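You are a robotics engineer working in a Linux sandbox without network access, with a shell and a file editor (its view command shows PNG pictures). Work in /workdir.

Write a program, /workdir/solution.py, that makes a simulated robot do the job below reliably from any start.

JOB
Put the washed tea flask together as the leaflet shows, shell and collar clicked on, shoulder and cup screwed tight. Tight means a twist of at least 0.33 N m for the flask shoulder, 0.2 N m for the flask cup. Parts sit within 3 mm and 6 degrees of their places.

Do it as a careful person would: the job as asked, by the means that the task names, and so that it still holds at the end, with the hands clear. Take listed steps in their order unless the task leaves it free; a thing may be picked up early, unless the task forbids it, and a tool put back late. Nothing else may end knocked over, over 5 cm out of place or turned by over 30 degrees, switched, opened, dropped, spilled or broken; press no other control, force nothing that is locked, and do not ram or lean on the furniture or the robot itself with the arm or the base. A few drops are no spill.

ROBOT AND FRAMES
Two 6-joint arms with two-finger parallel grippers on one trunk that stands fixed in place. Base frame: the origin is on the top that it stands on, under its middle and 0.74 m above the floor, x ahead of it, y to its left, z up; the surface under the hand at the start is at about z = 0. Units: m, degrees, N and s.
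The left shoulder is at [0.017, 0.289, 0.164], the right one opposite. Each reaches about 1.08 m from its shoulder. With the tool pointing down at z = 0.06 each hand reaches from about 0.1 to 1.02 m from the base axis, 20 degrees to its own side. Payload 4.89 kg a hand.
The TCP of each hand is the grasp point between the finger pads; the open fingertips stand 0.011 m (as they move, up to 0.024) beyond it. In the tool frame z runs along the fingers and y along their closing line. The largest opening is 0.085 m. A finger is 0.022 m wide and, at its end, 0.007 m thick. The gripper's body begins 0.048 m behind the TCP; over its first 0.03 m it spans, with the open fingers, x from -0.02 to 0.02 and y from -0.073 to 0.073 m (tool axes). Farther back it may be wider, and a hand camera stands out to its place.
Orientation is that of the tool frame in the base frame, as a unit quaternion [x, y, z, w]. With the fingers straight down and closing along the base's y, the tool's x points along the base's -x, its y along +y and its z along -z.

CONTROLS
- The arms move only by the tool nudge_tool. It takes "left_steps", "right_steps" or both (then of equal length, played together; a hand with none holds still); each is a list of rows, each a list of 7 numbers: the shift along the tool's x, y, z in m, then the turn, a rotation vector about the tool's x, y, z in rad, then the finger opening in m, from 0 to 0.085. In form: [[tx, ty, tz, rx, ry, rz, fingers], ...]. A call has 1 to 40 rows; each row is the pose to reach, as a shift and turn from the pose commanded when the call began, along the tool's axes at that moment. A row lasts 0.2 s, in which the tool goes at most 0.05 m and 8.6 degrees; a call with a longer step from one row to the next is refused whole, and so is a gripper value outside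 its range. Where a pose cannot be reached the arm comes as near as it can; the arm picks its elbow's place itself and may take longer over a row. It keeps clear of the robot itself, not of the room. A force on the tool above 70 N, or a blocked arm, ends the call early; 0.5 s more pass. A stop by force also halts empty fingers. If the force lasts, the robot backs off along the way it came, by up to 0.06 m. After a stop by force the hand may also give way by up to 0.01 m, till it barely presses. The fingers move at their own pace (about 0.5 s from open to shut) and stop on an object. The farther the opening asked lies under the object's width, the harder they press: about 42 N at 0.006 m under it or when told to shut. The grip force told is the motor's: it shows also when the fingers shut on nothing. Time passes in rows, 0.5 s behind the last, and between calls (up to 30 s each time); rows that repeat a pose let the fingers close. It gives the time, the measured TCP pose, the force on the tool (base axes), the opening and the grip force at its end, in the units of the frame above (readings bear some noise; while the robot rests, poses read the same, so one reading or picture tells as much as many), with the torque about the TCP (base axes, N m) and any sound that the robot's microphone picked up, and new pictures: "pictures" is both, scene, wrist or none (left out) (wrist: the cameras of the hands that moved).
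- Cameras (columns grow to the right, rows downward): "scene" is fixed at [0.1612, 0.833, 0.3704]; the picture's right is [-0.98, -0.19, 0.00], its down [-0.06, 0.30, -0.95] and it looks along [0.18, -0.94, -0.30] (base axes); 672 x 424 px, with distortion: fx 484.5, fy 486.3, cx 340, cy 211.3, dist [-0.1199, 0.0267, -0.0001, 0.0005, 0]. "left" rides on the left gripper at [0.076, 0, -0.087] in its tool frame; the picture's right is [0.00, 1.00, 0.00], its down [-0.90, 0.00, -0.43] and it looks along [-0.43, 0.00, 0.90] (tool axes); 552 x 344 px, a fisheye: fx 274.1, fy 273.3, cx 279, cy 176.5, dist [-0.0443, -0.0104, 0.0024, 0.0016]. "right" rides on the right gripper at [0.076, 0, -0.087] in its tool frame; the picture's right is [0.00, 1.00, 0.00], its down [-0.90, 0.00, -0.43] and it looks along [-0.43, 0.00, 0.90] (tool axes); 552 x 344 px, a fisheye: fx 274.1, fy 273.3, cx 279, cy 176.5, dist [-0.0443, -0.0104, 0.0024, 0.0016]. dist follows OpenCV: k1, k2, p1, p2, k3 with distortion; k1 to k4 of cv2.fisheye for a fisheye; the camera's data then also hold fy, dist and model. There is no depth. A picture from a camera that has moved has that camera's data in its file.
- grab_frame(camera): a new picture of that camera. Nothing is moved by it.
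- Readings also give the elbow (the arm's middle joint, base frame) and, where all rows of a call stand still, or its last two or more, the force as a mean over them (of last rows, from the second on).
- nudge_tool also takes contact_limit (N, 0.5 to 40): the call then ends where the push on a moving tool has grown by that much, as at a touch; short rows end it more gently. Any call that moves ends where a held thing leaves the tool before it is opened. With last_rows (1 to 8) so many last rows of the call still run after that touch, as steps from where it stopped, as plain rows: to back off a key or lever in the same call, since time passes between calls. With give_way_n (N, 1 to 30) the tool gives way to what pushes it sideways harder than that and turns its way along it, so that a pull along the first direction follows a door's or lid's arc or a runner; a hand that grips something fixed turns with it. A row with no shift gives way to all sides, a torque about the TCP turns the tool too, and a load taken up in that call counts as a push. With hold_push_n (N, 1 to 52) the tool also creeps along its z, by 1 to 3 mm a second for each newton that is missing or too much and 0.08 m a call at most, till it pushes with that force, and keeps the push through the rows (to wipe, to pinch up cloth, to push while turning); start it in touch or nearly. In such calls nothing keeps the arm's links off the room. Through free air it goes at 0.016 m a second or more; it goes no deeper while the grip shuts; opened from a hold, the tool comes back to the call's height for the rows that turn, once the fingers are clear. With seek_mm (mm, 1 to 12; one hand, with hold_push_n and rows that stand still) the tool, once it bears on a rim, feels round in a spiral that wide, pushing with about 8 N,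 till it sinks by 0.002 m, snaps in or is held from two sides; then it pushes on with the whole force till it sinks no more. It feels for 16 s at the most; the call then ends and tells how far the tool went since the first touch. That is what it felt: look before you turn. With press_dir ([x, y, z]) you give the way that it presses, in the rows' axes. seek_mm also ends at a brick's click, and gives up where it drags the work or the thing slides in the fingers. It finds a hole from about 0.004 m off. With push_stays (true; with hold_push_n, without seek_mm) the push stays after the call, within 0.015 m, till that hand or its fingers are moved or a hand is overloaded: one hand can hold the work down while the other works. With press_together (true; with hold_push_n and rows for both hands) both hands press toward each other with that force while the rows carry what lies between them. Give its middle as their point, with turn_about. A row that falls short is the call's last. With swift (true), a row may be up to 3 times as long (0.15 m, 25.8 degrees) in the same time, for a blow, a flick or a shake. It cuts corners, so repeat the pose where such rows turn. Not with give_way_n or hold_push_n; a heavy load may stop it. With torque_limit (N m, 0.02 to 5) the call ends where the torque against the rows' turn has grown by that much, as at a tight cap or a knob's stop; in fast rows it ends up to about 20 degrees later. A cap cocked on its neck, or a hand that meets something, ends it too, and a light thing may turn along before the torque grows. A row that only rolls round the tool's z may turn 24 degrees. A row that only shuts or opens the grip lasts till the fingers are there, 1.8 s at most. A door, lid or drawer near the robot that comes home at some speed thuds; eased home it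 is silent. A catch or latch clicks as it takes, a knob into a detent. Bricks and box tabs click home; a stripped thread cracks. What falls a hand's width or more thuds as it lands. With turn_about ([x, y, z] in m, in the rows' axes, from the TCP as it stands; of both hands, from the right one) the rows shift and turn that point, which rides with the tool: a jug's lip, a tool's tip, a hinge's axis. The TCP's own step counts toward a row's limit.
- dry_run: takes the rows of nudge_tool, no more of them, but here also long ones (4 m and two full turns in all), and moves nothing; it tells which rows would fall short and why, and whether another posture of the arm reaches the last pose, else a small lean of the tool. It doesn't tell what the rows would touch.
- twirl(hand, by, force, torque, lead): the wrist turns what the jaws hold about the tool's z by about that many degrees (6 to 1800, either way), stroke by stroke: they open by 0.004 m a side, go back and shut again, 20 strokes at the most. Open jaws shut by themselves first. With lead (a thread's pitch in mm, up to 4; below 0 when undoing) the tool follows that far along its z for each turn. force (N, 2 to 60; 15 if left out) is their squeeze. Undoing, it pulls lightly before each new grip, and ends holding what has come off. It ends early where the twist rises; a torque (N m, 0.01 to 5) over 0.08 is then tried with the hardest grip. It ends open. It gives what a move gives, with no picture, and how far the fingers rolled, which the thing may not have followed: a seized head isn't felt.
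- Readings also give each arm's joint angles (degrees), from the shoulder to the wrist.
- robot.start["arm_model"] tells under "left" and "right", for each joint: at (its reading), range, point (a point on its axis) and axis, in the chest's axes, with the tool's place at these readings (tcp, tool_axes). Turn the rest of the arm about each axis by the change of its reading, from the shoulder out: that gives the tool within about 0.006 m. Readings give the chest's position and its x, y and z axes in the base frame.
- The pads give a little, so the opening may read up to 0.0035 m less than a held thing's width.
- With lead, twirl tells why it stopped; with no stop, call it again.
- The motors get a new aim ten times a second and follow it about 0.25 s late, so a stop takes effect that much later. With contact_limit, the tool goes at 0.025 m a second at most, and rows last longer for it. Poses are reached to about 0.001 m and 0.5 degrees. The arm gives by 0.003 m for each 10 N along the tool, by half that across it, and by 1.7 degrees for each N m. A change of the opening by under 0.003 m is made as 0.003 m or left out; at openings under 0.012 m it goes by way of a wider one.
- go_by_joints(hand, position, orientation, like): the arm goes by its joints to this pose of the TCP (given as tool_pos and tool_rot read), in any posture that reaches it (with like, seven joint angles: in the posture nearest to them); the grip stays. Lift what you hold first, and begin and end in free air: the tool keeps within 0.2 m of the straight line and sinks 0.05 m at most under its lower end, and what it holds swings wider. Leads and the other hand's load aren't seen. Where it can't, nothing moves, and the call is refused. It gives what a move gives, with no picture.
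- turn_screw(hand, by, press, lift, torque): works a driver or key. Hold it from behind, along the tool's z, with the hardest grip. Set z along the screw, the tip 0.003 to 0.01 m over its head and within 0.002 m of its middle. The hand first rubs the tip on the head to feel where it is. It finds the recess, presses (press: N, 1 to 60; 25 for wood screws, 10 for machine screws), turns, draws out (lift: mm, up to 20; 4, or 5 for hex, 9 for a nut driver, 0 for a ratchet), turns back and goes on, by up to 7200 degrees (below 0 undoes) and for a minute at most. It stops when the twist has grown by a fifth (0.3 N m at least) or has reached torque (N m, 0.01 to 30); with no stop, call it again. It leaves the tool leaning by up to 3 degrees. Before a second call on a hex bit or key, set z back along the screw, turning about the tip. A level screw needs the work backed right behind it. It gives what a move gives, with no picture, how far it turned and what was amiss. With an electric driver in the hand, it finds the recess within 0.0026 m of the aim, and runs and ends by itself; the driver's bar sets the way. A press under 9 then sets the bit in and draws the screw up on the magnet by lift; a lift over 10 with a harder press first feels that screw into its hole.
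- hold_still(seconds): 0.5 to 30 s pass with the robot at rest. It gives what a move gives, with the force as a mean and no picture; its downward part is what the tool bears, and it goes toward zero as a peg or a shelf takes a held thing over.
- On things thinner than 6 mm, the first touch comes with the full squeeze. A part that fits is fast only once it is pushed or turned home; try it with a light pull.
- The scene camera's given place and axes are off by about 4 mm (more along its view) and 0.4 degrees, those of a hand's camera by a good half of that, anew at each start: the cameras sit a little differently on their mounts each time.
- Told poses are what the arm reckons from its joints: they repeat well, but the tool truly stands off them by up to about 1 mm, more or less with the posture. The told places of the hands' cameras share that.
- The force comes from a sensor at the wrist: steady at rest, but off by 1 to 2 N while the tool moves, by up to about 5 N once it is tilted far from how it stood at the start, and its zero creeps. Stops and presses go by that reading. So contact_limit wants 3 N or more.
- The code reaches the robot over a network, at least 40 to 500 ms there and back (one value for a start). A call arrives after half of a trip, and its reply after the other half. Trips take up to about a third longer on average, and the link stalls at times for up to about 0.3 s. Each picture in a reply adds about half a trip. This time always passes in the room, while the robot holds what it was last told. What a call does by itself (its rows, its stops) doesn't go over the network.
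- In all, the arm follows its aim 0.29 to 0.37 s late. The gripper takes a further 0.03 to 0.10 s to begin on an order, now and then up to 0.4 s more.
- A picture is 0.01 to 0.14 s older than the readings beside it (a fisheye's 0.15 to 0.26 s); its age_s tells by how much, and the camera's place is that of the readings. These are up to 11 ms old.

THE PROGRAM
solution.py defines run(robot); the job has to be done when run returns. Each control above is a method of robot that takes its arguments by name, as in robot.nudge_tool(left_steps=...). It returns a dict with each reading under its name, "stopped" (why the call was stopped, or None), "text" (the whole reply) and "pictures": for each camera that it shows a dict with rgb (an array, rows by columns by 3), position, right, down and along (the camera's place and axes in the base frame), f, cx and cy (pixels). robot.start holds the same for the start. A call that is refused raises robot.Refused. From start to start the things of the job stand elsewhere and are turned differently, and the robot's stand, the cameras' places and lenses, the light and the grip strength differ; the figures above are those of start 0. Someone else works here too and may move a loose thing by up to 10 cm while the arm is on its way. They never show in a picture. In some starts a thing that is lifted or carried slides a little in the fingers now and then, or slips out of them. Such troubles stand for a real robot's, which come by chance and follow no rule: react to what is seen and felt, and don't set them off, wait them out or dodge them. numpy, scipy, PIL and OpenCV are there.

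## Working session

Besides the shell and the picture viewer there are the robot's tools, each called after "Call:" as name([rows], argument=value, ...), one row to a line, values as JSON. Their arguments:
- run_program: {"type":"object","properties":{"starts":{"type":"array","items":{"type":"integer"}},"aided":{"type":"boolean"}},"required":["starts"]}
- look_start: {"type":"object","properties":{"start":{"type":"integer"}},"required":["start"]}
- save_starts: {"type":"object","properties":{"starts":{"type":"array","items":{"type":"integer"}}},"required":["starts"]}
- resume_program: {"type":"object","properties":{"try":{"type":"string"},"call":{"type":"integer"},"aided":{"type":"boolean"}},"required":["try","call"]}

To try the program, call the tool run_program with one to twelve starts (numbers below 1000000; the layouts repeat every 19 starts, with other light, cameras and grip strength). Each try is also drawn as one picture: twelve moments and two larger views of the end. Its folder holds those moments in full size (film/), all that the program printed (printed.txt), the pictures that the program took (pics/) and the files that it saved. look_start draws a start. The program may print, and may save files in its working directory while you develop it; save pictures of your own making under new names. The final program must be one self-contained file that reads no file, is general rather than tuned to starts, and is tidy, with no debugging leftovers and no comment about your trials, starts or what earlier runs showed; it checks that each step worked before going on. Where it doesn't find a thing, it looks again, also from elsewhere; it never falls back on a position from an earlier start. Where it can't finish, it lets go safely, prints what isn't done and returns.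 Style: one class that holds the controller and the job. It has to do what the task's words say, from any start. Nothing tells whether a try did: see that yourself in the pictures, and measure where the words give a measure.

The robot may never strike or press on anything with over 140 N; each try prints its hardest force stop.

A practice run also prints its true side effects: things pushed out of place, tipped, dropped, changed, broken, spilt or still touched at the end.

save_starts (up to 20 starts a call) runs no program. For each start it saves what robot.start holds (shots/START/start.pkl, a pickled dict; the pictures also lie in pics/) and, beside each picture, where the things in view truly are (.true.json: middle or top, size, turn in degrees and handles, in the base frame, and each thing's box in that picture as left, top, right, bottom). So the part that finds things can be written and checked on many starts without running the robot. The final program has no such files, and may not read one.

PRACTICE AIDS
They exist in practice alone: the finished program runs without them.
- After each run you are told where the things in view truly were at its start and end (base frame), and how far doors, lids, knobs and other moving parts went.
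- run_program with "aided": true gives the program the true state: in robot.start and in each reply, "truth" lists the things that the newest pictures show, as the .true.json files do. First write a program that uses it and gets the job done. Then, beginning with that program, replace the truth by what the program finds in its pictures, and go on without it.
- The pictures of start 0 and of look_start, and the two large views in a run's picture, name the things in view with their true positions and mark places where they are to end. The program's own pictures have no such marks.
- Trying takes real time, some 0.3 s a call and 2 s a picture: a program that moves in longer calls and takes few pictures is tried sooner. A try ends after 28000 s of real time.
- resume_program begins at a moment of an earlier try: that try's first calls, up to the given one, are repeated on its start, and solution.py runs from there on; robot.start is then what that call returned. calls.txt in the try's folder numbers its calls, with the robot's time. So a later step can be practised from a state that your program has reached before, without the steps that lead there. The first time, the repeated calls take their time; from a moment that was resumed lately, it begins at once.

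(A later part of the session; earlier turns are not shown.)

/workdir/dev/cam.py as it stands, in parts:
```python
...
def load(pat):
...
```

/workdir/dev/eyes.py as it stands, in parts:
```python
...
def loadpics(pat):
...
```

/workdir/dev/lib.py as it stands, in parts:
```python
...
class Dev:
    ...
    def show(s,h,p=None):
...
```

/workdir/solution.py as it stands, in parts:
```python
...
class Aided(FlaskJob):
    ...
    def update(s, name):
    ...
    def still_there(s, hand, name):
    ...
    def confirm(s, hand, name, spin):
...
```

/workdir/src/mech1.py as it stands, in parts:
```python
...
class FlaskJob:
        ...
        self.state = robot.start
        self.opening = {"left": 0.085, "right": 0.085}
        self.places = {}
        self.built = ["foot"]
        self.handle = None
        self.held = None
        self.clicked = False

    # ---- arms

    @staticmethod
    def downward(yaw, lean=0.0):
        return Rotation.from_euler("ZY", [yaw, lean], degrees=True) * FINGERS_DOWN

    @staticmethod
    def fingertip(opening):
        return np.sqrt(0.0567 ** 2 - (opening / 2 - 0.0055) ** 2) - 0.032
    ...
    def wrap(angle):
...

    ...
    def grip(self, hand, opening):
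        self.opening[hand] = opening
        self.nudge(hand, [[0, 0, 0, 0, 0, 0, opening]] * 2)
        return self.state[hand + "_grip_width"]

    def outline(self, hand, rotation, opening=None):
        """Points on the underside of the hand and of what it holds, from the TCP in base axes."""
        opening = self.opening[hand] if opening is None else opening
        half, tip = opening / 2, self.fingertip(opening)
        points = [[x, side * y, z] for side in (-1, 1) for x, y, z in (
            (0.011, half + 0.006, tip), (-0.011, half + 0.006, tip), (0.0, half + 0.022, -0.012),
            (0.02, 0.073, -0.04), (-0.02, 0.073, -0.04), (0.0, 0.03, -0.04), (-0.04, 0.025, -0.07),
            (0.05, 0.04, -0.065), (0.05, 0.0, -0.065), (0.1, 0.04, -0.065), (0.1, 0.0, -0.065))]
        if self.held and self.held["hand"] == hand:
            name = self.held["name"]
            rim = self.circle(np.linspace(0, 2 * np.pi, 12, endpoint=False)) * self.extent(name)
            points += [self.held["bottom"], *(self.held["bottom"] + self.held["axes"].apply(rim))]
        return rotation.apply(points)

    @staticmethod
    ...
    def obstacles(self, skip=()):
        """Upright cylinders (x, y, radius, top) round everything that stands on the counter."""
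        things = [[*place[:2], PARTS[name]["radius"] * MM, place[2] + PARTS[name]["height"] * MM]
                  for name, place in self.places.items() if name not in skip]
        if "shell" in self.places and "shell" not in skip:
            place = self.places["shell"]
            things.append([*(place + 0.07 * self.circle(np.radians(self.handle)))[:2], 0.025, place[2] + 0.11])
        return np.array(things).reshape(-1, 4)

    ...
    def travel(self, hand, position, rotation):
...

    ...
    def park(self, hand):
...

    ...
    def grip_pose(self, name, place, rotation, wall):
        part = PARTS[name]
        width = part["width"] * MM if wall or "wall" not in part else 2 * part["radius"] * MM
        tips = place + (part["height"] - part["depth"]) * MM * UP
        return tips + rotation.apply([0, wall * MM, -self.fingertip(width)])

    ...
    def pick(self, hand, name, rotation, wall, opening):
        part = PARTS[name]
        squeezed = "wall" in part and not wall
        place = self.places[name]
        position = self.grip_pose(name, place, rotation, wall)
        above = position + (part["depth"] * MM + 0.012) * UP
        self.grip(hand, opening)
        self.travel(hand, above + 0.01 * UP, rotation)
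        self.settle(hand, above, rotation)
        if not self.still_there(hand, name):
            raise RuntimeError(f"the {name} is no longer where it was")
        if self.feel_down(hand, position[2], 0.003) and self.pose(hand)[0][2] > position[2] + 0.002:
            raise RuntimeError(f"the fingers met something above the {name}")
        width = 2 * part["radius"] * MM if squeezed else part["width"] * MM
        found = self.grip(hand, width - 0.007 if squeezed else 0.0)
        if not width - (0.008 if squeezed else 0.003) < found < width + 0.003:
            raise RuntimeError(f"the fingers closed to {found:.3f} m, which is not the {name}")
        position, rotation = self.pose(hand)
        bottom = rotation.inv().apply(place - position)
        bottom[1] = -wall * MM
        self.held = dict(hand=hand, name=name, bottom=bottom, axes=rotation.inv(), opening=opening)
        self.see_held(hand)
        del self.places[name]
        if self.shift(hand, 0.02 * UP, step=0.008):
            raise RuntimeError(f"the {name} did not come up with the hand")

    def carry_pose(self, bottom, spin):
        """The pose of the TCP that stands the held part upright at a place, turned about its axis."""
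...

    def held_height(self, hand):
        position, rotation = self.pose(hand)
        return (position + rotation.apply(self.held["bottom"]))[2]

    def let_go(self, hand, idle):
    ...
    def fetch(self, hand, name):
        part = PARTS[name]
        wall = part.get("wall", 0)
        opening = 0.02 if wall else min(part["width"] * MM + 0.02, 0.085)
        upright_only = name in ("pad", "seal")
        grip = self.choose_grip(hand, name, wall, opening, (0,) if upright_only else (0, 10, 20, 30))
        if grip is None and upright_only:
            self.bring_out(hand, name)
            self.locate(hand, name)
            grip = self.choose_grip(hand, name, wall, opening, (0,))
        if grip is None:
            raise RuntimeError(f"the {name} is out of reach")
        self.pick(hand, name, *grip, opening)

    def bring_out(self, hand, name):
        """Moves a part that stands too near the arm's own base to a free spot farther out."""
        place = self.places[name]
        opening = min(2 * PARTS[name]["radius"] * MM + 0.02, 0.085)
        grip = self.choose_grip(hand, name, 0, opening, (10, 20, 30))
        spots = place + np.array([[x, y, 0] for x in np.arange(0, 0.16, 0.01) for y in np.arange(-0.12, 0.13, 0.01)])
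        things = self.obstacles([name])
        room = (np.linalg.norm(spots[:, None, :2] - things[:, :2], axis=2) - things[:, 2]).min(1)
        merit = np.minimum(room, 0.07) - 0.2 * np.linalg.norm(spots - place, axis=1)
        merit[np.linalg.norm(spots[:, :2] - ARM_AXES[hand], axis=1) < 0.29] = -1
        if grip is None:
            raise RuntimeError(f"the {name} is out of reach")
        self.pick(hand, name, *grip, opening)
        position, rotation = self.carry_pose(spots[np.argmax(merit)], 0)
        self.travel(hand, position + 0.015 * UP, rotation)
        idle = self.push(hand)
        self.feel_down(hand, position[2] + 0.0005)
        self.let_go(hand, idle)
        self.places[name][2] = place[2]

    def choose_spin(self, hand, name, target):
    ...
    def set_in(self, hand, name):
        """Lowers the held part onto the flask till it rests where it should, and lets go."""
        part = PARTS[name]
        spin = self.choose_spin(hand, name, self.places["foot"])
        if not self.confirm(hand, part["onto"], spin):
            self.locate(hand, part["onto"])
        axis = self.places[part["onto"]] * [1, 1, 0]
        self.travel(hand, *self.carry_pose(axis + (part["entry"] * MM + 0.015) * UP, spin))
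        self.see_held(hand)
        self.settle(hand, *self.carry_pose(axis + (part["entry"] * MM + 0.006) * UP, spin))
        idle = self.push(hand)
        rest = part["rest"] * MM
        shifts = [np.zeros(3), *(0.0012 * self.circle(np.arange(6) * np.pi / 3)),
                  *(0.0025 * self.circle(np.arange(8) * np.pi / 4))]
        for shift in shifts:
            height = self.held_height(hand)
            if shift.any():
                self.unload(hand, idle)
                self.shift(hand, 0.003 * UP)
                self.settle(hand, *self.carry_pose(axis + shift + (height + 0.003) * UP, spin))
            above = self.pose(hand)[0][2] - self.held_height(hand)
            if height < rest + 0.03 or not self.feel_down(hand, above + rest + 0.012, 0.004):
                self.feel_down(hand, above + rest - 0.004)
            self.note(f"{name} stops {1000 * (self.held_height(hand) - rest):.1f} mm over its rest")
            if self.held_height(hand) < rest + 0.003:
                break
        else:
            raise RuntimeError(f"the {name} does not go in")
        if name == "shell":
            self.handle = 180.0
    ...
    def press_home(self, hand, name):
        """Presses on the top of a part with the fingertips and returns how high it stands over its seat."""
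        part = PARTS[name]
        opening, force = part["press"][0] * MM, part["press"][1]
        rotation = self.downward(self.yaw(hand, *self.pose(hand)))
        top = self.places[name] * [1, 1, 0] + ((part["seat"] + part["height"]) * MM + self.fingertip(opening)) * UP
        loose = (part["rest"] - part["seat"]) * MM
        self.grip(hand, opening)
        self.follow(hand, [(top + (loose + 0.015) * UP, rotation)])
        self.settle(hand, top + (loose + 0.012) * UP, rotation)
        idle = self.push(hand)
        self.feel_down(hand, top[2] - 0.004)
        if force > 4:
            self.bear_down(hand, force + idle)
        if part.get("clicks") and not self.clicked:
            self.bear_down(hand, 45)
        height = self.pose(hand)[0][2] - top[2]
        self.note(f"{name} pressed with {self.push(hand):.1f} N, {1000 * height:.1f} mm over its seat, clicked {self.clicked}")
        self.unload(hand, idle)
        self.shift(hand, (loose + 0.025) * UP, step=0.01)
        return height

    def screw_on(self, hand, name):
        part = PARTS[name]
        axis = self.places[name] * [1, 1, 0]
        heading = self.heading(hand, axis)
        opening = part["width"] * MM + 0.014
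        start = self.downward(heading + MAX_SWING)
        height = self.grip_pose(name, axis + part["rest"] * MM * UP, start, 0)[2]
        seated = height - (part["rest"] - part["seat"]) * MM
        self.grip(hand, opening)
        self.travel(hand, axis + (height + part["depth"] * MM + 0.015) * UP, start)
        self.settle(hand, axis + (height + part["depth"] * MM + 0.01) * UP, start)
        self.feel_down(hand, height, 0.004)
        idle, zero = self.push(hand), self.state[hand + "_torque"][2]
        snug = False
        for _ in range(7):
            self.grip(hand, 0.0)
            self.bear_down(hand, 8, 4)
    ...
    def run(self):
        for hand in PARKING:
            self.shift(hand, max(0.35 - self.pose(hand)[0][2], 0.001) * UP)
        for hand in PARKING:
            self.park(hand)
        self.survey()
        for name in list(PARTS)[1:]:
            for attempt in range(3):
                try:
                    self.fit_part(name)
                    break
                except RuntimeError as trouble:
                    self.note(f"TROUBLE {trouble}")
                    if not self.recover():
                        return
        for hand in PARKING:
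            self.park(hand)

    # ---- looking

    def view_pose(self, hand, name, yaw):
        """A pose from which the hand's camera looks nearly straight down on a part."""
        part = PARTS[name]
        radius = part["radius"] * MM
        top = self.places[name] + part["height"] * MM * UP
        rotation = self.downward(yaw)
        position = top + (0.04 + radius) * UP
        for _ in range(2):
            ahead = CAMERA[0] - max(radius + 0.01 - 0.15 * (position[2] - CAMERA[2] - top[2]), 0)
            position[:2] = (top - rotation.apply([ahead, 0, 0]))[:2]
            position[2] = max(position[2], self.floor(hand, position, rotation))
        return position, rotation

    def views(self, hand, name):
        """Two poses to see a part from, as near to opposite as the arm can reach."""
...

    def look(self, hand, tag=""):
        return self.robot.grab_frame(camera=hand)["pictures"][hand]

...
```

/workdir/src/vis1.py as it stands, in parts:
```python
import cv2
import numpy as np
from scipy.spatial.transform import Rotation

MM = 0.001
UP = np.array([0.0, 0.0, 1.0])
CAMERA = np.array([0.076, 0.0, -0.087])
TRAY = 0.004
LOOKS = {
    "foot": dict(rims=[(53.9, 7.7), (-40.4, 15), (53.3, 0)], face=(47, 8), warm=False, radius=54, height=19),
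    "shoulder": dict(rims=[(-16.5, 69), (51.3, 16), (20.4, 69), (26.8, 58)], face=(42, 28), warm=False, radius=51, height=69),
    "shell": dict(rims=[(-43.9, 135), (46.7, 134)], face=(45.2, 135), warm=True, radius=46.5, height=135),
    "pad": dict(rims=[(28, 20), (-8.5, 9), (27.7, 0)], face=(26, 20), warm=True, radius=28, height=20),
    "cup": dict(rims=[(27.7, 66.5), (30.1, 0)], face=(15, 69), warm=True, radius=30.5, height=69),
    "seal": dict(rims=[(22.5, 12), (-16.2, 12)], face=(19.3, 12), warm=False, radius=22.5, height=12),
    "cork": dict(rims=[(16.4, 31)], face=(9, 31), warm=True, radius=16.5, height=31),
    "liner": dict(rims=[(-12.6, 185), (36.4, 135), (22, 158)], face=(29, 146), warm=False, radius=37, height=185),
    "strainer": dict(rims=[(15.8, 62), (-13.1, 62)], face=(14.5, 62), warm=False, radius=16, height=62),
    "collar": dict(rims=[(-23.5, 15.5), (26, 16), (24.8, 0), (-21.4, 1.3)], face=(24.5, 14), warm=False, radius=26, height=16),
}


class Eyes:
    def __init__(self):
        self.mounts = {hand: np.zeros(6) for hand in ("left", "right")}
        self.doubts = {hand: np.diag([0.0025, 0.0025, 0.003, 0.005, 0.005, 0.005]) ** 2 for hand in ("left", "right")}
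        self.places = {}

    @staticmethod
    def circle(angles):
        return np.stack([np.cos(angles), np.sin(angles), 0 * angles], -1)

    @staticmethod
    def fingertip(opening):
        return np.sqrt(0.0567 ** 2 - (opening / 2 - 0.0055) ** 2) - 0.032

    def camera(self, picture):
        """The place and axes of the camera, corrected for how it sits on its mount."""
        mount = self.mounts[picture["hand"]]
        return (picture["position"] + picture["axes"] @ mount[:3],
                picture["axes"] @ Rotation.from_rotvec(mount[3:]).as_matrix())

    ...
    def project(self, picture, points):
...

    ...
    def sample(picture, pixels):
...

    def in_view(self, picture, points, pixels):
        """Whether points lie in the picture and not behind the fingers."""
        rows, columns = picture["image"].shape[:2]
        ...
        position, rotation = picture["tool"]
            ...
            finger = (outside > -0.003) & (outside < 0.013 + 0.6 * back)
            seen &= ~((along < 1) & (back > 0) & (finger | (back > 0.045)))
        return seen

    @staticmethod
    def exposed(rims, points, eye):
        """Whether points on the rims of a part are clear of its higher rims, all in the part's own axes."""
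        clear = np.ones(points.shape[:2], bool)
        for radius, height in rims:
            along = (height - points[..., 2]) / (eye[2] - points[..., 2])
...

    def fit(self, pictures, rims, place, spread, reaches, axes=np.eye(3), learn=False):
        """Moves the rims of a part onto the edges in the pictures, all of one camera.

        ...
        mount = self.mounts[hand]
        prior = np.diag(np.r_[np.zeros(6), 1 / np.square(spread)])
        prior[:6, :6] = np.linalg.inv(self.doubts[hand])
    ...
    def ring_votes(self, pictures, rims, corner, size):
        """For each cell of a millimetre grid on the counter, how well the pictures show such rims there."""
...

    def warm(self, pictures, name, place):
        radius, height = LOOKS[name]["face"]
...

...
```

```bash
cd /workdir; python - <<'E'
m=open('src/mech1.py').read(); v=open('src/vis1.py').read()
head='''import cv2
import numpy as np
from scipy.spatial.transform import Rotation

MM = 0.001
UP = np.array([0.0, 0.0, 1.0])
ARM_AXES = {"left": np.array([0.06, 0.42]), "right": np.array([0.06, -0.42])}
PARKING = {"left": np.array([0.40, 0.36, 0.36]), "right": np.array([0.40, -0.36, 0.36])}
FINGERS_DOWN = Rotation.from_euler("y", 180, degrees=True)
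CAMERA = np.array([0.076, 0.0, -0.087])
MAX_SWING = 145.0
STIFFNESS = 2300.0
TRAY = 0.004

PARTS = {
    "foot": dict(radius=54, height=19, seat=0),
    "pad": dict(radius=28, height=20, seat=10, aim=["foot"], entry=20, rest=10,
                width=56, squeeze=8, depth=13, press=(46, 4)),
    "shell": dict(radius=46.5, height=135, seat=10, aim=["foot"], entry=20, rest=10,
                  wall=44.7, width=4, depth=22, press=(85, 30), clicks=True),
    "liner": dict(radius=37, height=185, seat=19, aim=["shell"], entry=145, rest=19,
                  width=32, depth=20, press=(22, 4)),
    "seal": dict(radius=22.5, height=12, seat=177, aim=["liner"], entry=204, rest=197,
                 wall=17.2, width=9.5, squeeze=7, depth=5, press=(36, 12)),
    "shoulder": dict(radius=51, height=69, seat=135, aim=["shell"], entry=204, rest=143,
                     width=54, depth=22, twist=0.55),
    "collar": dict(radius=26, height=16, seat=193, aim=["shoulder"], entry=204, rest=195,
                   width=52, depth=8, press=(46, 30), clicks=True),
    "strainer": dict(radius=16, height=62, seat=162, aim=["shoulder"], entry=209, rest=162,
                     width=31.5, depth=10, press=(22, 6)),
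    "cork": dict(radius=16.5, height=31, seat=207, aim=["strainer"], entry=224, rest=207,
                 width=32.5, depth=9, press=(16, 10)),
    "cup": dict(radius=30.5, height=69, seat=178, aim=["shoulder", "cork"], entry=238, rest=184,
                width=60.5, depth=33, twist=0.36),
}

LOOKS = {
    "shoulder": dict(rims=[(-16.5, 69), (51.3, 16), (20.4, 69), (26.8, 58)], face=(42, 28), warm=False),
    "pad": dict(rims=[(28, 20), (-8.5, 9), (27.7, 0)], face=(26, 20), warm=True),
    "shell": dict(rims=[(-43.9, 135), (46.7, 134)], face=(45.2, 135), warm=True),
    "seal": dict(rims=[(22.5, 12), (-16.2, 12)], face=(19.3, 12), warm=False),
    "foot": dict(rims=[(53.9, 7.7), (-40.4, 15), (53.3, 0)], face=(47, 8), warm=False),
    "cup": dict(rims=[(27.7, 66.5), (30.1, 0)], face=(15, 69), warm=True),
    "cork": dict(rims=[(16.4, 31)], face=(9, 31), warm=True),
    "collar": dict(rims=[(-23.5, 15.5), (26, 16), (24.8, 0), (-21.4, 1.3)], face=(24.5, 14), warm=False),
    "liner": dict(rims=[(-12.6, 185), (36.4, 135), (22, 158)], face=(29, 146), warm=False),
    "strainer": dict(rims=[(15.8, 62), (-13.1, 62)], face=(14.5, 62), warm=False),
}


class FlaskJob:
    def __init__(self, robot):
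        self.robot = robot
        self.state = robot.start
        self.opening = {hand: 0.085 for hand in PARKING}
        self.mounts = {hand: np.zeros(6) for hand in PARKING}
        self.doubts = {hand: np.diag([0.0025, 0.0025, 0.003, 0.005, 0.005, 0.005]) ** 2 for hand in PARKING}
        self.places = {}
        self.built = ["foot"]
        self.handle = 0.0
        self.held = None
        self.clicked = False

'''
arms=m[m.index('    # ---- arms'):m.index('    # ---- looking')]
look=m[m.index('    def view_pose'):m.index('    def look(')]
pics=v[v.index('    def camera('):v.index('    def warm(')]
open('src/main.py','w').write(head+arms+'    # ---- pictures\n\n'+pics+'    # ---- looking\n\n'+look)
E
cat >> src/main.py <<'E'
    def look(self, hand):
        self.state = self.robot.hold_still(seconds=0.5)
        picture = dict(self.robot.grab_frame(camera=hand)["pictures"][hand])
        axes = np.stack([picture["right"], picture["down"], picture["along"]], 1)
        picture.update(hand=hand, tool=self.pose(hand), opening=self.state[hand + "_grip_width"],
                       position=np.array(picture["position"]), axes=Rotation.from_matrix(axes).as_matrix(),
                       image=cv2.GaussianBlur(picture["rgb"].astype(np.float32), (0, 0), 0.6), load=None)
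        if self.held and self.held["hand"] == hand:
            picture["load"] = self.held_place(hand), PARTS[self.held["name"]]
        return picture

    def shown(self, name):
        """The parts by which a thing is known, each with its height over the thing's place."""
        if name != "foot":
            return [(name, 0)]
        coming = list(PARTS.values())[min(len(self.built), len(PARTS) - 1)]
        return [(part, PARTS[part]["seat"]) for part in coming["aim"]]

    def rims(self, name):
        return MM * np.array([(r, z + seat) for part, seat in self.shown(name) for r, z in LOOKS[part]["rims"]])

    def coloured(self, pictures, name, place):
        """Whether a thing at that place has the right kind of colour: warm or neutral."""
        part, seat = self.shown(name)[0]
        radius, height = LOOKS[part]["face"]
        points = place + MM * (radius * self.circle(np.arange(24) * np.pi / 12) + (height + seat) * UP)
        colours = []
        for picture in pictures:
            pixels = self.project(picture, points)
            colours += list(self.sample(picture, pixels)[self.in_view(picture, points, pixels)] + 3)
        return bool(colours) and (np.median([r / b for r, _, b in colours]) > 1.45) == LOOKS[part]["warm"]

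    def find(self, pictures, name):
        """Searches the pictures for a thing, away from the things already known. Returns whether it is there."""
        rims = self.rims(name)
        corner = np.array([0.1, -0.6, 0.0 if name == "foot" else TRAY])
        votes = self.ring_votes(pictures, rims[rims[:, 1] > 0.005], corner, (540, 1200))
        for x, y, radius, _ in self.obstacles([name]):
            cell = np.int32(([x, y] - corner[:2]) / MM)
            cv2.circle(votes, cell, int(radius / MM + PARTS[name]["radius"] - 12), 0, -1)
        for _ in range(8):
            _, score, _, cell = cv2.minMaxLoc(votes)
            cv2.circle(votes, cell, 15, 0, -1)
            place = corner + MM * np.array([*cell, 0])
            top = place + rims[:, 1].max() * UP
            steep = [p for p in pictures if np.linalg.norm((top - p["position"])[:2]) < 0.8 * (p["position"] - top)[2]]
            self.note(f"candidate {name} {place} {score:.2f} views {len(steep)}")
            if not steep or not self.coloured(steep, name, place):
                continue
            fits = []
            for hand in PARKING:
                own = [p for p in steep if p["hand"] == hand]
                if own:
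                    fits.append((len(own), *self.fit(own, rims, place, [0.01, 0.01, 0.003, 0, 0, 0], (4, 3, 2, 1.5, 1.5), learn=True)))
            _, place, _, support = max(fits, key=lambda f: f[0])
            self.note(f"   fitted {place} {support:.2f}")
            if support > 0.3:
                self.places[name] = np.array([*place[:2], TRAY if place[2] > TRAY / 2 else 0.0])
                return True
        return False

    def find_handle(self, pictures):
        """The direction from the shell in which the pictures show a dark bar."""
        angles = np.radians(np.arange(0, 360, 4))
        along, across = self.circle(angles)[:, None, None], self.circle(angles + np.pi / 2)[:, None, None]
        course = MM * np.array([(56, 95), (62, 95), (68, 95), (74, 94), (80, 88), (83, 75), (83, 60)])
        points = (self.places["shell"] + course[:, None, :1] * along + course[:, None, 1:] * UP
                  + MM * np.array([-10, -3, 0, 3, 10])[:, None] * across)
        darkness, looks = 0, 10
        for picture in pictures:
            pixels = self.project(picture, points)
            seen = self.in_view(picture, points, pixels).all(2)
            light = np.log(self.sample(picture, pixels).max(3) + 10)
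            dip = np.minimum(light[..., 0], light[..., 4]) - light[..., 1:4].mean(2)
            darkness, looks = darkness + (np.clip(dip, -0.2, 0.5) * seen).sum(1), looks + seen.sum(1)
        return np.degrees(angles[np.argmax(darkness / looks)])

    def survey_poses(self, hand, rise):
        side = 1 if hand == "left" else -1
        for x, y, yaw in ((0.45, 0.36, 0), (0.45, 0.18, 0), (0.45, 0.0, 0), (0.30, 0.02, -90), (0.28, 0.18, 0), (0.30, 0.34, 90)):
            rotation = self.downward(side * yaw, 12)
            yield np.array([x, side * y, 0.43 + rise]) - rotation.apply(CAMERA), rotation

    def survey(self, names):
        """Looks over the counter with the empty hands till the things named are found."""
        hands = [hand for hand in PARKING if not self.held or self.held["hand"] != hand]
        for hand in PARKING:
            self.park(hand)
        for rise in (0.0, 0.05, 0.025):
            pictures = []
            for hand in hands:
                for pose in self.survey_poses(hand, rise):
                    self.travel(hand, *pose)
                    pictures.append(self.look(hand))
                self.park(hand)
            for name in names:
                self.places.pop(name, None)
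            for name in names:
                if self.find(pictures, name) and name == "shell":
                    self.handle = self.find_handle(pictures)
            names = [name for name in names if name not in self.places]
            if not names:
                return
        raise RuntimeError(f"the {names[0]} is nowhere to be seen")

    def offset(self, picture, name):
        """How far from its known place one picture shows a thing; infinite if it doesn't show it."""
        place, _, support = self.fit([picture], self.rims(name), self.places[name], [0.004, 0.004, 0, 0, 0, 0], (4, 3, 2, 1.5))
        self.note(f"offset {name} {np.round((place - self.places[name]) / MM, 1)} support {support:.2f}")
        return np.linalg.norm(place - self.places[name]) if support > 0.3 else np.inf

    def locate(self, hand, name):
        """Measures the place of a thing from two sides, and searches for it if it has gone."""
        for _ in range(3):
            pictures = []
            for pose in self.views(hand, name):
                self.travel(hand, *pose)
                pictures.append(self.look(hand))
                if self.offset(pictures[-1], name) > 0.006:
                    break
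            else:
                place, _, support = self.fit(pictures, self.rims(name), self.places[name],
                                             [0.004, 0.004, 0, 0, 0, 0], (4, 3, 2, 1.5, 1.5), learn=True)
                self.places[name] = place
                self.note(f"located {name} support {support:.2f}")
                if all(self.offset(picture, name) < 0.0015 for picture in pictures):
                    return
            self.survey([name])
        raise RuntimeError(f"the {name} cannot be made out")

    def see_held(self, hand):
        picture = self.look(hand)
        picture["load"] = None
        name = self.held["name"]
        position, rotation = self.pose(hand)
        place, axes, support = self.fit([picture], self.rims(name), self.held_place(hand), [0.003, 0.003, 0.003, 0.05, 0.05, 0],
                                        (4, 3, 2, 1.5), (rotation * self.held["axes"]).as_matrix())
        self.note(f"in hand {name} {np.round(rotation.inv().apply(place - self.held_place(hand)) / MM, 1)} axis {np.round(np.degrees(rotation.inv().apply(axes[:, 2])[:2]), 1)} support {support:.2f}")


def run(robot):
    FlaskJob(robot).run()
E
python - <<'E'
p='/workdir/src/main.py'; s=open(p).read()
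def rep(a,b,n=1):
    global s
    assert s.count(a)>=1,a
    assert n==0 or s.count(a)==n,(a,s.count(a))
    s=s.replace(a,b)
rep('''        things = [[*place[:2], PARTS[name]["radius"] * MM, place[2] + PARTS[name]["height"] * MM]
                  for name, place in self.places.items() if name not in skip]
''','''        things = []
        for name, place in self.places.items():
            for part in [] if name in skip else self.built if name == "foot" else [name]:
                top = PARTS[part]["height"] + (PARTS[part]["rest"] if name != part else 0)
                things.append([*place[:2], PARTS[part]["radius"] * MM, place[2] + top * MM])
''')
rep('''        if "shell" in self.places and "shell" not in skip:
            place = self.places["shell"]
''','''        jug = "foot" if "shell" in self.built else "shell"
        if jug in self.places and jug not in skip:
            place = self.places[jug]
''')
rep('''    def held_height(self, hand):
        position, rotation = self.pose(hand)
        return (position + rotation.apply(self.held["bottom"]))[2]
''','''    def held_place(self, hand):
        position, rotation = self.pose(hand)
        return position + rotation.apply(self.held["bottom"])

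    def held_height(self, hand):
        return self.held_place(hand)[2] - self.places["foot"][2]
''')
rep('''        name = self.held["name"]
        position, rotation = self.pose(hand)
        self.places[name] = position + rotation.apply(self.held["bottom"])
        self.grip(hand, self.held["opening"])
''','''        name = self.held["name"]
        self.grip(hand, self.held["opening"])
''')
rep('''        self.let_go(hand, idle)
        self.places[name][2] = place[2]
''','''        self.places[name] = np.array([*self.held_place(hand)[:2], place[2]])
        self.let_go(hand, idle)
''')
rep('''        squeezed = "wall" in part and not wall
''','''        squeezed = "squeeze" in part and not wall
''')
rep('''        if not self.still_there(hand, name):
''','''        if self.offset(self.look(hand), name) > 0.002:
''')
rep('''        found = self.grip(hand, width - 0.007 if squeezed else 0.0)
        if not width - (0.008 if squeezed else 0.003) < found < width + 0.003:
''','''        found = self.grip(hand, width - part["squeeze"] * MM if squeezed else 0.0)
        if not width - (0.01 if squeezed else 0.003) < found < width + 0.003:
''')
rep('''        if not self.confirm(hand, part["onto"], spin):
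            self.locate(hand, part["onto"])
        axis = self.places[part["onto"]] * [1, 1, 0]
''','''        self.travel(hand, *self.view_pose(hand, "foot", self.yaw(hand, *self.carry_pose(self.places["foot"], spin))))
        if self.offset(self.look(hand), "foot") > 0.0015:
            self.locate(hand, "foot")
        axis = self.places["foot"]
''')
rep('''            above = self.pose(hand)[0][2] - self.held_height(hand)
''','''            above = self.pose(hand)[0][2] - self.held_height(hand)
''')
rep('''        self.let_go(hand, idle)
        self.places[name][2] = part["seat"] * MM
''','''        self.let_go(hand, idle)
''')
rep('''top = self.places[name] * [1, 1, 0] + ((part''','''top = self.places["foot"] + ((part''')
rep('''        axis = self.places[name] * [1, 1, 0]
        heading''','''        axis = self.places["foot"]
        heading''')
rep('''self.grip_pose(name, axis + part["rest"] * MM * UP, start, 0)[2]
''','''self.grip_pose(name, axis + part["rest"] * MM * UP, start, 0)[2]
        axis = axis * [1, 1, 0]
''')
rep('''        self.locate(hand, part["onto"])
        self.locate(hand, name)''','''        self.locate(hand, "foot")
        self.locate(hand, name)''')
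rep('''max(0.35 - self.pose''','''max(0.36 - self.pose''')
rep('''        for hand in PARKING:
            self.park(hand)
        self.survey()
''','''        self.survey(list(LOOKS))
''')
rep('''        part = PARTS[name]
        radius = part["radius"] * MM
        top = self.places[name] + part["height"] * MM * UP
''','''        rims = self.rims(name)
        radius = np.abs(rims[:, 0]).max()
        top = self.places[name] + rims[:, 1].max() * UP
''')
rep('''np.diag(np.r_[np.zeros(6), 1 / np.square(spread)])''','''np.diag(np.r_[np.zeros(6), 1 / np.maximum(spread, 1e-6) ** 2])''')
rep('''            seen &= ~((along < 1) & (back > 0) & (finger | (back > 0.045)))
''','''            seen &= ~((along < 1) & (back > 0) & (finger | (back > 0.045)))
        if picture["load"]:
            bottom, part = picture["load"]
            eye, rays = picture["position"], points - picture["position"]
            for height in bottom[2] + np.linspace(0, part["height"] * MM, 4):
                crossing = eye + rays * (height - eye[2]) / rays[..., 2:]
                seen &= np.linalg.norm((crossing - bottom)[..., :2], axis=-1) > part["radius"] * MM + 0.003
''')
rep('''        upright_only = name in ("pad", "seal")
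''','''        upright_only = name == "seal"
''')
open(p,'w').write(s)
E
cat > src/aid.py <<'E'


import pickle, sys
class Aided(FlaskJob):
    truth = {}
    n = 0
    log = None
    def note(s, text, loud=False):
        if s.log is None: s.log = open('log.txt', 'w')
        s.log.write(f"[{s.state['time_s']}] {text}\n"); s.log.flush()
        if loud or text.startswith(('TROUBLE', 'MOVED', 'SLID', 'DONE')): print(f"[{s.state['time_s']}] {text}"[:200])
    def nudge(s, hand, rows, **limits):
        stopped = super().nudge(hand, rows, **limits)
        heard = [l for l in s.state['text'].splitlines() if l.startswith('heard') or 'out of reach' in l]
        if heard or (stopped and 'as much as was asked' not in stopped):
            s.note(f"   {hand} {heard} {stopped} at {s.state[hand+'_tool_pos']} w {s.state[hand+'_grip_width']}")
        return stopped
    def __init__(s, robot):
        super().__init__(robot)
        outer = s
        class Tap:
            def __getattr__(t, k):
                f = getattr(robot, k)
                if k != 'grab_frame': return f
                def g(**a):
                    outer.rep = f(**a); return outer.rep
                return g
        s.robot = Tap()
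    def look(s, hand):
        pic = super().look(hand)
        tag = sys._getframe(1).f_code.co_name + '_' + str(sys._getframe(1).f_locals.get('name', s.held['name'] if s.held else ''))
        tr = s.rep.get('truth', [])
        for t in tr:
            k = t['name'].split()[-1]
            if k in PARTS and k in s.truth and k not in s.built and k in s.places and np.linalg.norm(np.subtract(t['centre'], s.truth[k]['centre'])) > 0.003 or k == 'foot' and k in s.truth and np.linalg.norm(np.subtract(t['centre'], s.truth[k]['centre'])) > 0.003:
                s.note(f"MOVED {k} {s.truth[k]['centre']} -> {t['centre']} tilt {t['tilt']} ({tag})")
            s.truth[k] = t
        s.n += 1
        d = dict(s.rep['pictures'][hand]); d['truth'] = tr; d['cam'] = hand; d['tag'] = tag; d['time'] = s.state['time_s']
        d['pos'] = s.state[hand+'_tool_pos']; d['rot'] = s.state[hand+'_tool_rot']; d['w'] = s.state[hand+'_grip_width']
        d['built'] = list(s.built); d['held'] = s.held and dict(s.held, axes=s.held['axes'].as_quat())
        d['places'] = dict(s.places); d['mount'] = s.mounts[hand]; d['doubt'] = s.doubts[hand]; d['load'] = pic['load']
        d['rgb'] = cv2.imencode('.png', pic['rgb'])[1]
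        pickle.dump(d, open(f'shot_{s.n:03d}_{tag}.pkl', 'wb'))
        s.note(f"shot {s.n} {tag}")
        return pic
    def true(s, n):
        t = s.truth[n]; c = np.array([*t['centre'][:2], t['foot_top_z'][0]])
        if n == 'shell':
            c = c - 0.021 * s.circle(np.radians(t['yaw']))
        return c
    def survey(s, names):
        super().survey(names)
        if s.truth:
            s.note('survey errors ' + ' '.join(f"{n} {np.round((s.places[n]-s.true(n))/MM,1)}" for n in names) + f" handle {s.wrap(s.handle - s.truth['shell']['yaw']):.0f}")
    def locate(s, hand, name):
        super().locate(hand, name)
        if s.truth:
            s.note(f"locate error {hand} {name} {np.round((s.places[name]-s.true(name))/MM,1)} mount {np.round(s.mounts[hand]*1e3,1)}")
    def see_held(s, hand):
        super().see_held(hand)
        if s.truth:
            n = s.held['name']; p, r = s.pose(hand)
            b = r.inv().apply(s.true(n) - p)
            s.note(f"held {n} true-believed {np.round((b-s.held['bottom'])*1e3,1)} tilt {s.truth[n]['tilt']} w {s.state[hand+'_grip_width']} gf {s.state[hand+'_grip_force']}")
    def fit_part(s, name):
        s.note(f"===== {name}")
        super().fit_part(name)
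    def recover(s):
        for hand in PARKING: s.look(hand)
        return False

def run(robot):
    Aided(robot).run()
E
cat > mk.sh <<'E'
#!/bin/sh
# build a practice solution: main + logging wrapper (+ optional experiment)
cd /workdir; cat src/main.py src/aid.py "$@" > solution.py; python -m py_compile solution.py
E
chmod +x mk.sh; ./mk.sh; wc -l src/main.py
```

```text
796 src/main.py
```

Call:
run_program(starts=[112,113], aided=true)

```text
start 112: the program ran to its end; ended at 234 s after 155 calls; force stops 0; side effects: teaflask pad is still touched; picture: runs/025_start112/film.png
truly, at the start (base frame, m): flask foot middle [0.389, -0.094, 0.01], turned -93.0 degrees; liner pad middle [0.343, 0.072, 0.014], turned 89.0 degrees; flask liner middle [0.505, 0.044, 0.097], turned -58.0 degrees; neck seal middle [0.375, 0.296, 0.01], turned 174.0 degrees; tea strainer middle [0.44, 0.261, 0.035], turned -111.0 degrees; flask cork middle [0.489, 0.173, 0.02], turned 178.0 degrees; flask shell middle [0.458, -0.257, 0.072], turned -136.0 degrees; flask shoulder middle [0.298, -0.246, 0.039], turned -92.0 degrees; pouring collar middle [0.278, -0.36, 0.012], turned -92.0 degrees; flask cup middle [0.425, -0.416, 0.039], turned 44.0 degrees; grey draining tray middle [0.38, -0.334, 0.006], turned -92.0 degrees; grey draining tray middle [0.4, 0.165, 0.007], turned -90.0 degrees; tea flask leaflet middle [0.685, -0.139, 0.133], turned -90.0 degrees
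truly, at the end (base frame, m): flask foot middle [0.388, -0.093, 0.01], turned -93.0 degrees; liner pad middle [0.39, -0.098, 0.028], turned 96.0 degrees; flask liner middle [0.505, 0.044, 0.097], turned -58.0 degrees; neck seal middle [0.375, 0.296, 0.01], turned 174.0 degrees; tea strainer middle [0.44, 0.261, 0.035], turned -111.0 degrees; flask cork middle [0.489, 0.173, 0.02], turned 178.0 degrees; flask shell middle [0.458, -0.257, 0.072], turned -136.0 degrees; flask shoulder middle [0.298, -0.246, 0.039], turned -92.0 degrees; pouring collar middle [0.278, -0.36, 0.012], turned -92.0 degrees; flask cup middle [0.425, -0.416, 0.039], turned 44.0 degrees; grey draining tray middle [0.38, -0.334, 0.006], turned -92.0 degrees; grey draining tray middle [0.4, 0.165, 0.007], turned -90.0 degrees; tea flask leaflet middle [0.685, -0.139, 0.133], turned -90.0 degrees
[231.2] TROUBLE the pad does not go in

start 113: the program ran to its end; ended at 232 s after 156 calls; force stops 0; side effects: teaflask pad is still touched; picture: runs/025_start113/film.png
truly, at the start (base frame, m): flask foot middle [0.344, -0.079, 0.01], turned -84.0 degrees; liner pad middle [0.309, 0.064, 0.014], turned -86.0 degrees; flask liner middle [0.484, -0.081, 0.093], turned 29.0 degrees; neck seal middle [0.289, 0.285, 0.01], turned -88.0 degrees; tea strainer middle [0.435, 0.316, 0.035], turned -141.0 degrees; flask cork middle [0.346, 0.223, 0.02], turned 155.0 degrees; flask shell middle [0.424, -0.272, 0.072], turned 84.0 degrees; flask shoulder middle [0.261, -0.279, 0.039], turned -82.0 degrees; pouring collar middle [0.261, -0.395, 0.012], turned -82.0 degrees; flask cup middle [0.378, -0.452, 0.039], turned -42.0 degrees; tea flask leaflet middle [0.691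, -0.087, 0.133], turned -92.0 degrees; grey draining tray middle [0.356, -0.352, 0.006], turned -82.0 degrees; grey draining tray middle [0.393, 0.17, 0.007], turned -86.0 degrees
truly, at the end (base frame, m): flask foot middle [0.344, -0.079, 0.01], turned -84.0 degrees; liner pad middle [0.347, -0.084, 0.028], turned -91.0 degrees; flask liner middle [0.484, -0.081, 0.093], turned 29.0 degrees; neck seal middle [0.289, 0.285, 0.01], turned -88.0 degrees; tea strainer middle [0.435, 0.316, 0.035], turned -141.0 degrees; flask cork middle [0.346, 0.223, 0.02], turned 155.0 degrees; flask shell middle [0.424, -0.272, 0.072], turned 84.0 degrees; flask shoulder middle [0.261, -0.279, 0.039], turned -82.0 degrees; pouring collar middle [0.261, -0.395, 0.012], turned -82.0 degrees; flask cup middle [0.378, -0.452, 0.039], turned -42.0 degrees; grey draining tray middle [0.393, 0.17, 0.007], turned -86.0 degrees; grey draining tray middle [0.356, -0.352, 0.006], turned -82.0 degrees; tea flask leaflet middle [0.691, -0.087, 0.133], turned -92.0 degrees
[229.1] TROUBLE the pad does not go in
```

```bash
cd /workdir; grep -v "shot " runs/025_start112/log.txt | cut -c1-330; grep -v "shot \|candidate\|fitted" runs/025_start113/log.txt | cut -c1-330 | head -24
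```

```text
[71.3] candidate shoulder [ 0.297 -0.246  0.004] 0.76 views 6
[71.3]    fitted [ 0.29709896 -0.24460582  0.00254544] 0.79
[71.3] candidate pad [0.342 0.073 0.004] 0.86 views 10
[71.3]    fitted [0.34279462 0.07227931 0.00362278] 0.88
[71.3] candidate shell [ 0.473 -0.24   0.004] 0.79 views 4
[71.3]    fitted [ 0.47246608 -0.24028805  0.00352376] 0.65
[71.3] candidate seal [0.374 0.297 0.004] 0.90 views 8
[71.3]    fitted [0.37444331 0.29633268 0.00325575] 0.95
[71.3] candidate foot [ 0.388 -0.092  0.   ] 0.77 views 10
[71.3]    fitted [ 0.38765183 -0.09234464 -0.0009336 ] 0.82
[71.3] candidate cup [ 0.425 -0.415  0.004] 0.74 views 4
[71.3]    fitted [ 0.42485548 -0.41475417  0.00358204] 0.62
[71.3] candidate cork [0.488 0.175 0.004] 0.83 views 8
[71.3]    fitted [0.48868481 0.17344116 0.00327128] 0.92
[71.3] candidate collar [ 0.278 -0.358  0.004] 0.71 views 4
[71.3]    fitted [ 0.27763652 -0.35907236  0.00272751] 0.55
[71.3] candidate liner [0.504 0.045 0.004] 0.44 views 3
[71.3]    fitted [0.50578191 0.04460878 0.00261649] 0.47
[71.3] candidate strainer [0.44  0.262 0.004] 0.63 views 7
[71.3]    fitted [0.4394097  0.26142167 0.0035612 ] 0.47
[71.3] survey errors shoulder [-0.9  1.4  0. ] pad [-0.2  0.3  0. ] shell [-0.6  2.1  0. ] seal [-0.6  0.3  0. ] foot [-1.3  1.7  0. ] cup [-0.1  1.2  0. ] cork [-0.3  0.4  0. ] collar [-0.4  0.9  0. ] liner [0.8 0.6 0. ] strainer [-0.6  0.4  0. ] handle 0
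[71.3] ===== pad
[95.8] offset foot [ 1.1 -0.5 -0. ] support 0.77
[103.7] offset foot [ 1.  -2.7 -0. ] support 0.71
[103.7] located foot support 0.76
[103.7] offset foot [-0.   0.1 -0. ] support 0.77
[103.7] offset foot [ 0.  -0.1  0. ] support 0.71
[103.7] locate error left foot [-0.3  0.   0. ] mount [-3.   0.4 -1.4 -3.5  1.8  4.6]
[107.7] offset pad [ 0.5 -0.1 -0. ] support 0.82
[115.8] offset pad [ 0.1 -0.6 -0. ] support 0.87
[115.8] located pad support 0.86
[115.8] offset pad [ 0.   0.1 -0. ] support 0.82
[115.8] offset pad [-0.1 -0.1 -0. ] support 0.87
[115.8] locate error left pad [ 0.1 -0.  -0. ] mount [-3.1  0.7 -1.3 -2.9  1.9  4.6]
[125.1] offset pad [-0.1 -0.1  0. ] support 0.87
[131.2] in hand pad [-1.3 -0.   1.5] axis [-0.3 -0.5] support 0.35
[131.2] held pad true-believed [-0.1 -2.1  0.1] tilt 0 w 0.0508 gf 8.3
[137.7] offset foot [ 0.2 -0.1 -0. ] support 0.75
[141.2] in hand pad [-2.2  0.1  2.6] axis [-0.1 -0. ] support 0.33
[141.2] held pad true-believed [-0.2 -1.8  0.2] tilt 0 w 0.0504 gf 7.4
[146.9] pad stops 5.4 mm over its rest
[152.9] pad stops 6.1 mm over its rest
[159.0] pad stops 5.5 mm over its rest
[165.0] pad stops 6.0 mm over its rest
[171.2] pad stops 5.6 mm over its rest
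[177.2] pad stops 7.0 mm over its rest
[183.2] pad stops 7.0 mm over its rest
[189.2] pad stops 7.0 mm over its rest
[195.4] pad stops 5.9 mm over its rest
[201.4] pad stops 6.9 mm over its rest
[207.4] pad stops 7.1 mm over its rest
[213.6] pad stops 5.2 mm over its rest
[219.4] pad stops 7.1 mm over its rest
[225.2] pad stops 8.1 mm over its rest
[231.2] pad stops 8.0 mm over its rest
[231.2] TROUBLE the pad does not go in
[72.6] survey errors shoulder [-0.8  1.4  0. ] pad [-0.6  0.1  0. ] shell [-0.3  1.2  0. ] seal [0.1 0.1 0. ] foot [-0.2  0.6  0. ] cup [-1.2  0.3  0. ] cork [-0.  -0.4  0. ] collar [-0.7  1.3  0. ] liner [-1.1  1.5  0. ] strainer [-0.7 -0.1  0. ] handle 0
[72.6] ===== pad
[96.5] offset foot [ 0.4 -0.9 -0. ] support 0.83
[105.0] offset foot [ 0.5 -2.1 -0. ] support 0.69
[105.0] located foot support 0.76
[105.0] offset foot [-0.   0.1 -0. ] support 0.83
[105.0] offset foot [ 0.  -0.1  0. ] support 0.68
[105.0] locate error left foot [ 0.2 -0.9 -0. ] mount [-0.2  0.5 -2.3 -3.5  3.3 -2.9]
[108.8] offset pad [ 0.6 -0.4 -0. ] support 0.84
[115.5] offset pad [ 0.3 -0.  -0. ] support 0.84
[115.5] located pad support 0.88
[115.5] offset pad [ 0.  -0.1 -0. ] support 0.86
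[115.5] offset pad [-0.  0. -0.] support 0.84
[115.5] locate error left pad [-0.2 -0.1 -0. ] mount [-0.5  0.6 -2.3 -3.3  3.9 -2.7]
[124.1] offset pad [ 0.3 -0.1  0. ] support 0.87
[129.5] in hand pad [-1.8 -0.4  1.9] axis [0.2 0. ] support 0.40
[129.5] held pad true-believed [-0.1 -2.   0. ] tilt 0 w 0.0508 gf 7.8
[136.0] offset foot [0.1 0.3 0. ] support 0.82
[139.5] in hand pad [-1.3  0.   1.5] axis [-0.  -0.3] support 0.37
[139.5] held pad true-believed [-0.1 -1.6  0.1] tilt 0 w 0.0508 gf 7.5
[145.1] pad stops 5.8 mm over its rest
[151.2] pad stops 6.0 mm over its rest
[157.2] pad stops 5.9 mm over its rest
[163.3] pad stops 5.9 mm over its rest
```

```bash
cd /workdir; ls runs/025_start112/*.pkl | tail -8; cat > dev/show.py <<'E'
import sys; sys.path.insert(0,'dev')
from eyes import *
# show.py zoom cols x0 y0 x1 y1 files...
z=float(sys.argv[1]); cols=int(sys.argv[2]); x0,y0,x1,y1=map(int,sys.argv[3:7])
ims=[]
for f in sys.argv[7:]:
    for p in loadpics(f):
        im=cv2.resize(p['rgb'][y0:y1,x0:x1,::-1],None,fx=z,fy=z,interpolation=cv2.INTER_CUBIC).copy()
        cv2.putText(im,p['file'].split('/')[1][4:]+' '+p['file'].split('shot_')[1][:-4],(3,14),0,0.5,(0,255,255))
        ims.append(im)
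while len(ims)%cols: ims.append(ims[0]*0)
cv2.imwrite('view/m.png',np.vstack([np.hstack(ims[i:i+cols]) for i in range(0,len(ims),cols)]))
E
python dev/show.py 2.5 2 130 60 430 290 'runs/025_start112/shot_01[78]*' 'runs/025_start112/shot_02[01]*'; python - <<'E'
import pickle,glob
for f in sorted(glob.glob('/workdir/runs/025_start112/shot_01[78]*')):
    p=pickle.load(open(f,'rb')); print([t for t in p['truth'] if 'pad' in t['name']],p['pos'],p['rot'])
E
```

```text
runs/025_start112/shot_015_locate_pad.pkl
runs/025_start112/shot_016_locate_pad.pkl
runs/025_start112/shot_017_pick_pad.pkl
runs/025_start112/shot_018_see_held_pad.pkl
runs/025_start112/shot_019_set_in_pad.pkl
runs/025_start112/shot_020_see_held_pad.pkl
runs/025_start112/shot_021_recover_pad.pkl
runs/025_start112/shot_022_recover_pad.pkl
[{'name': 'liner pad', 'centre': [0.343, 0.072, 0.014], 'size': [0.056, 0.056, 0.02], 'yaw': 89.0, 'tilt': 0, 'foot_top_z': [0.004, 0.024]}] [0.3435, 0.0714, 0.0561] [0.053, 0.999, 0.001, 0.0]
[{'name': 'liner pad', 'centre': [0.343, 0.07, 0.014], 'size': [0.056, 0.056, 0.02], 'yaw': 89.0, 'tilt': 0, 'foot_top_z': [0.004, 0.024]}] [0.3435, 0.072, 0.0323] [0.053, 0.999, 0.0, 0.004]
```

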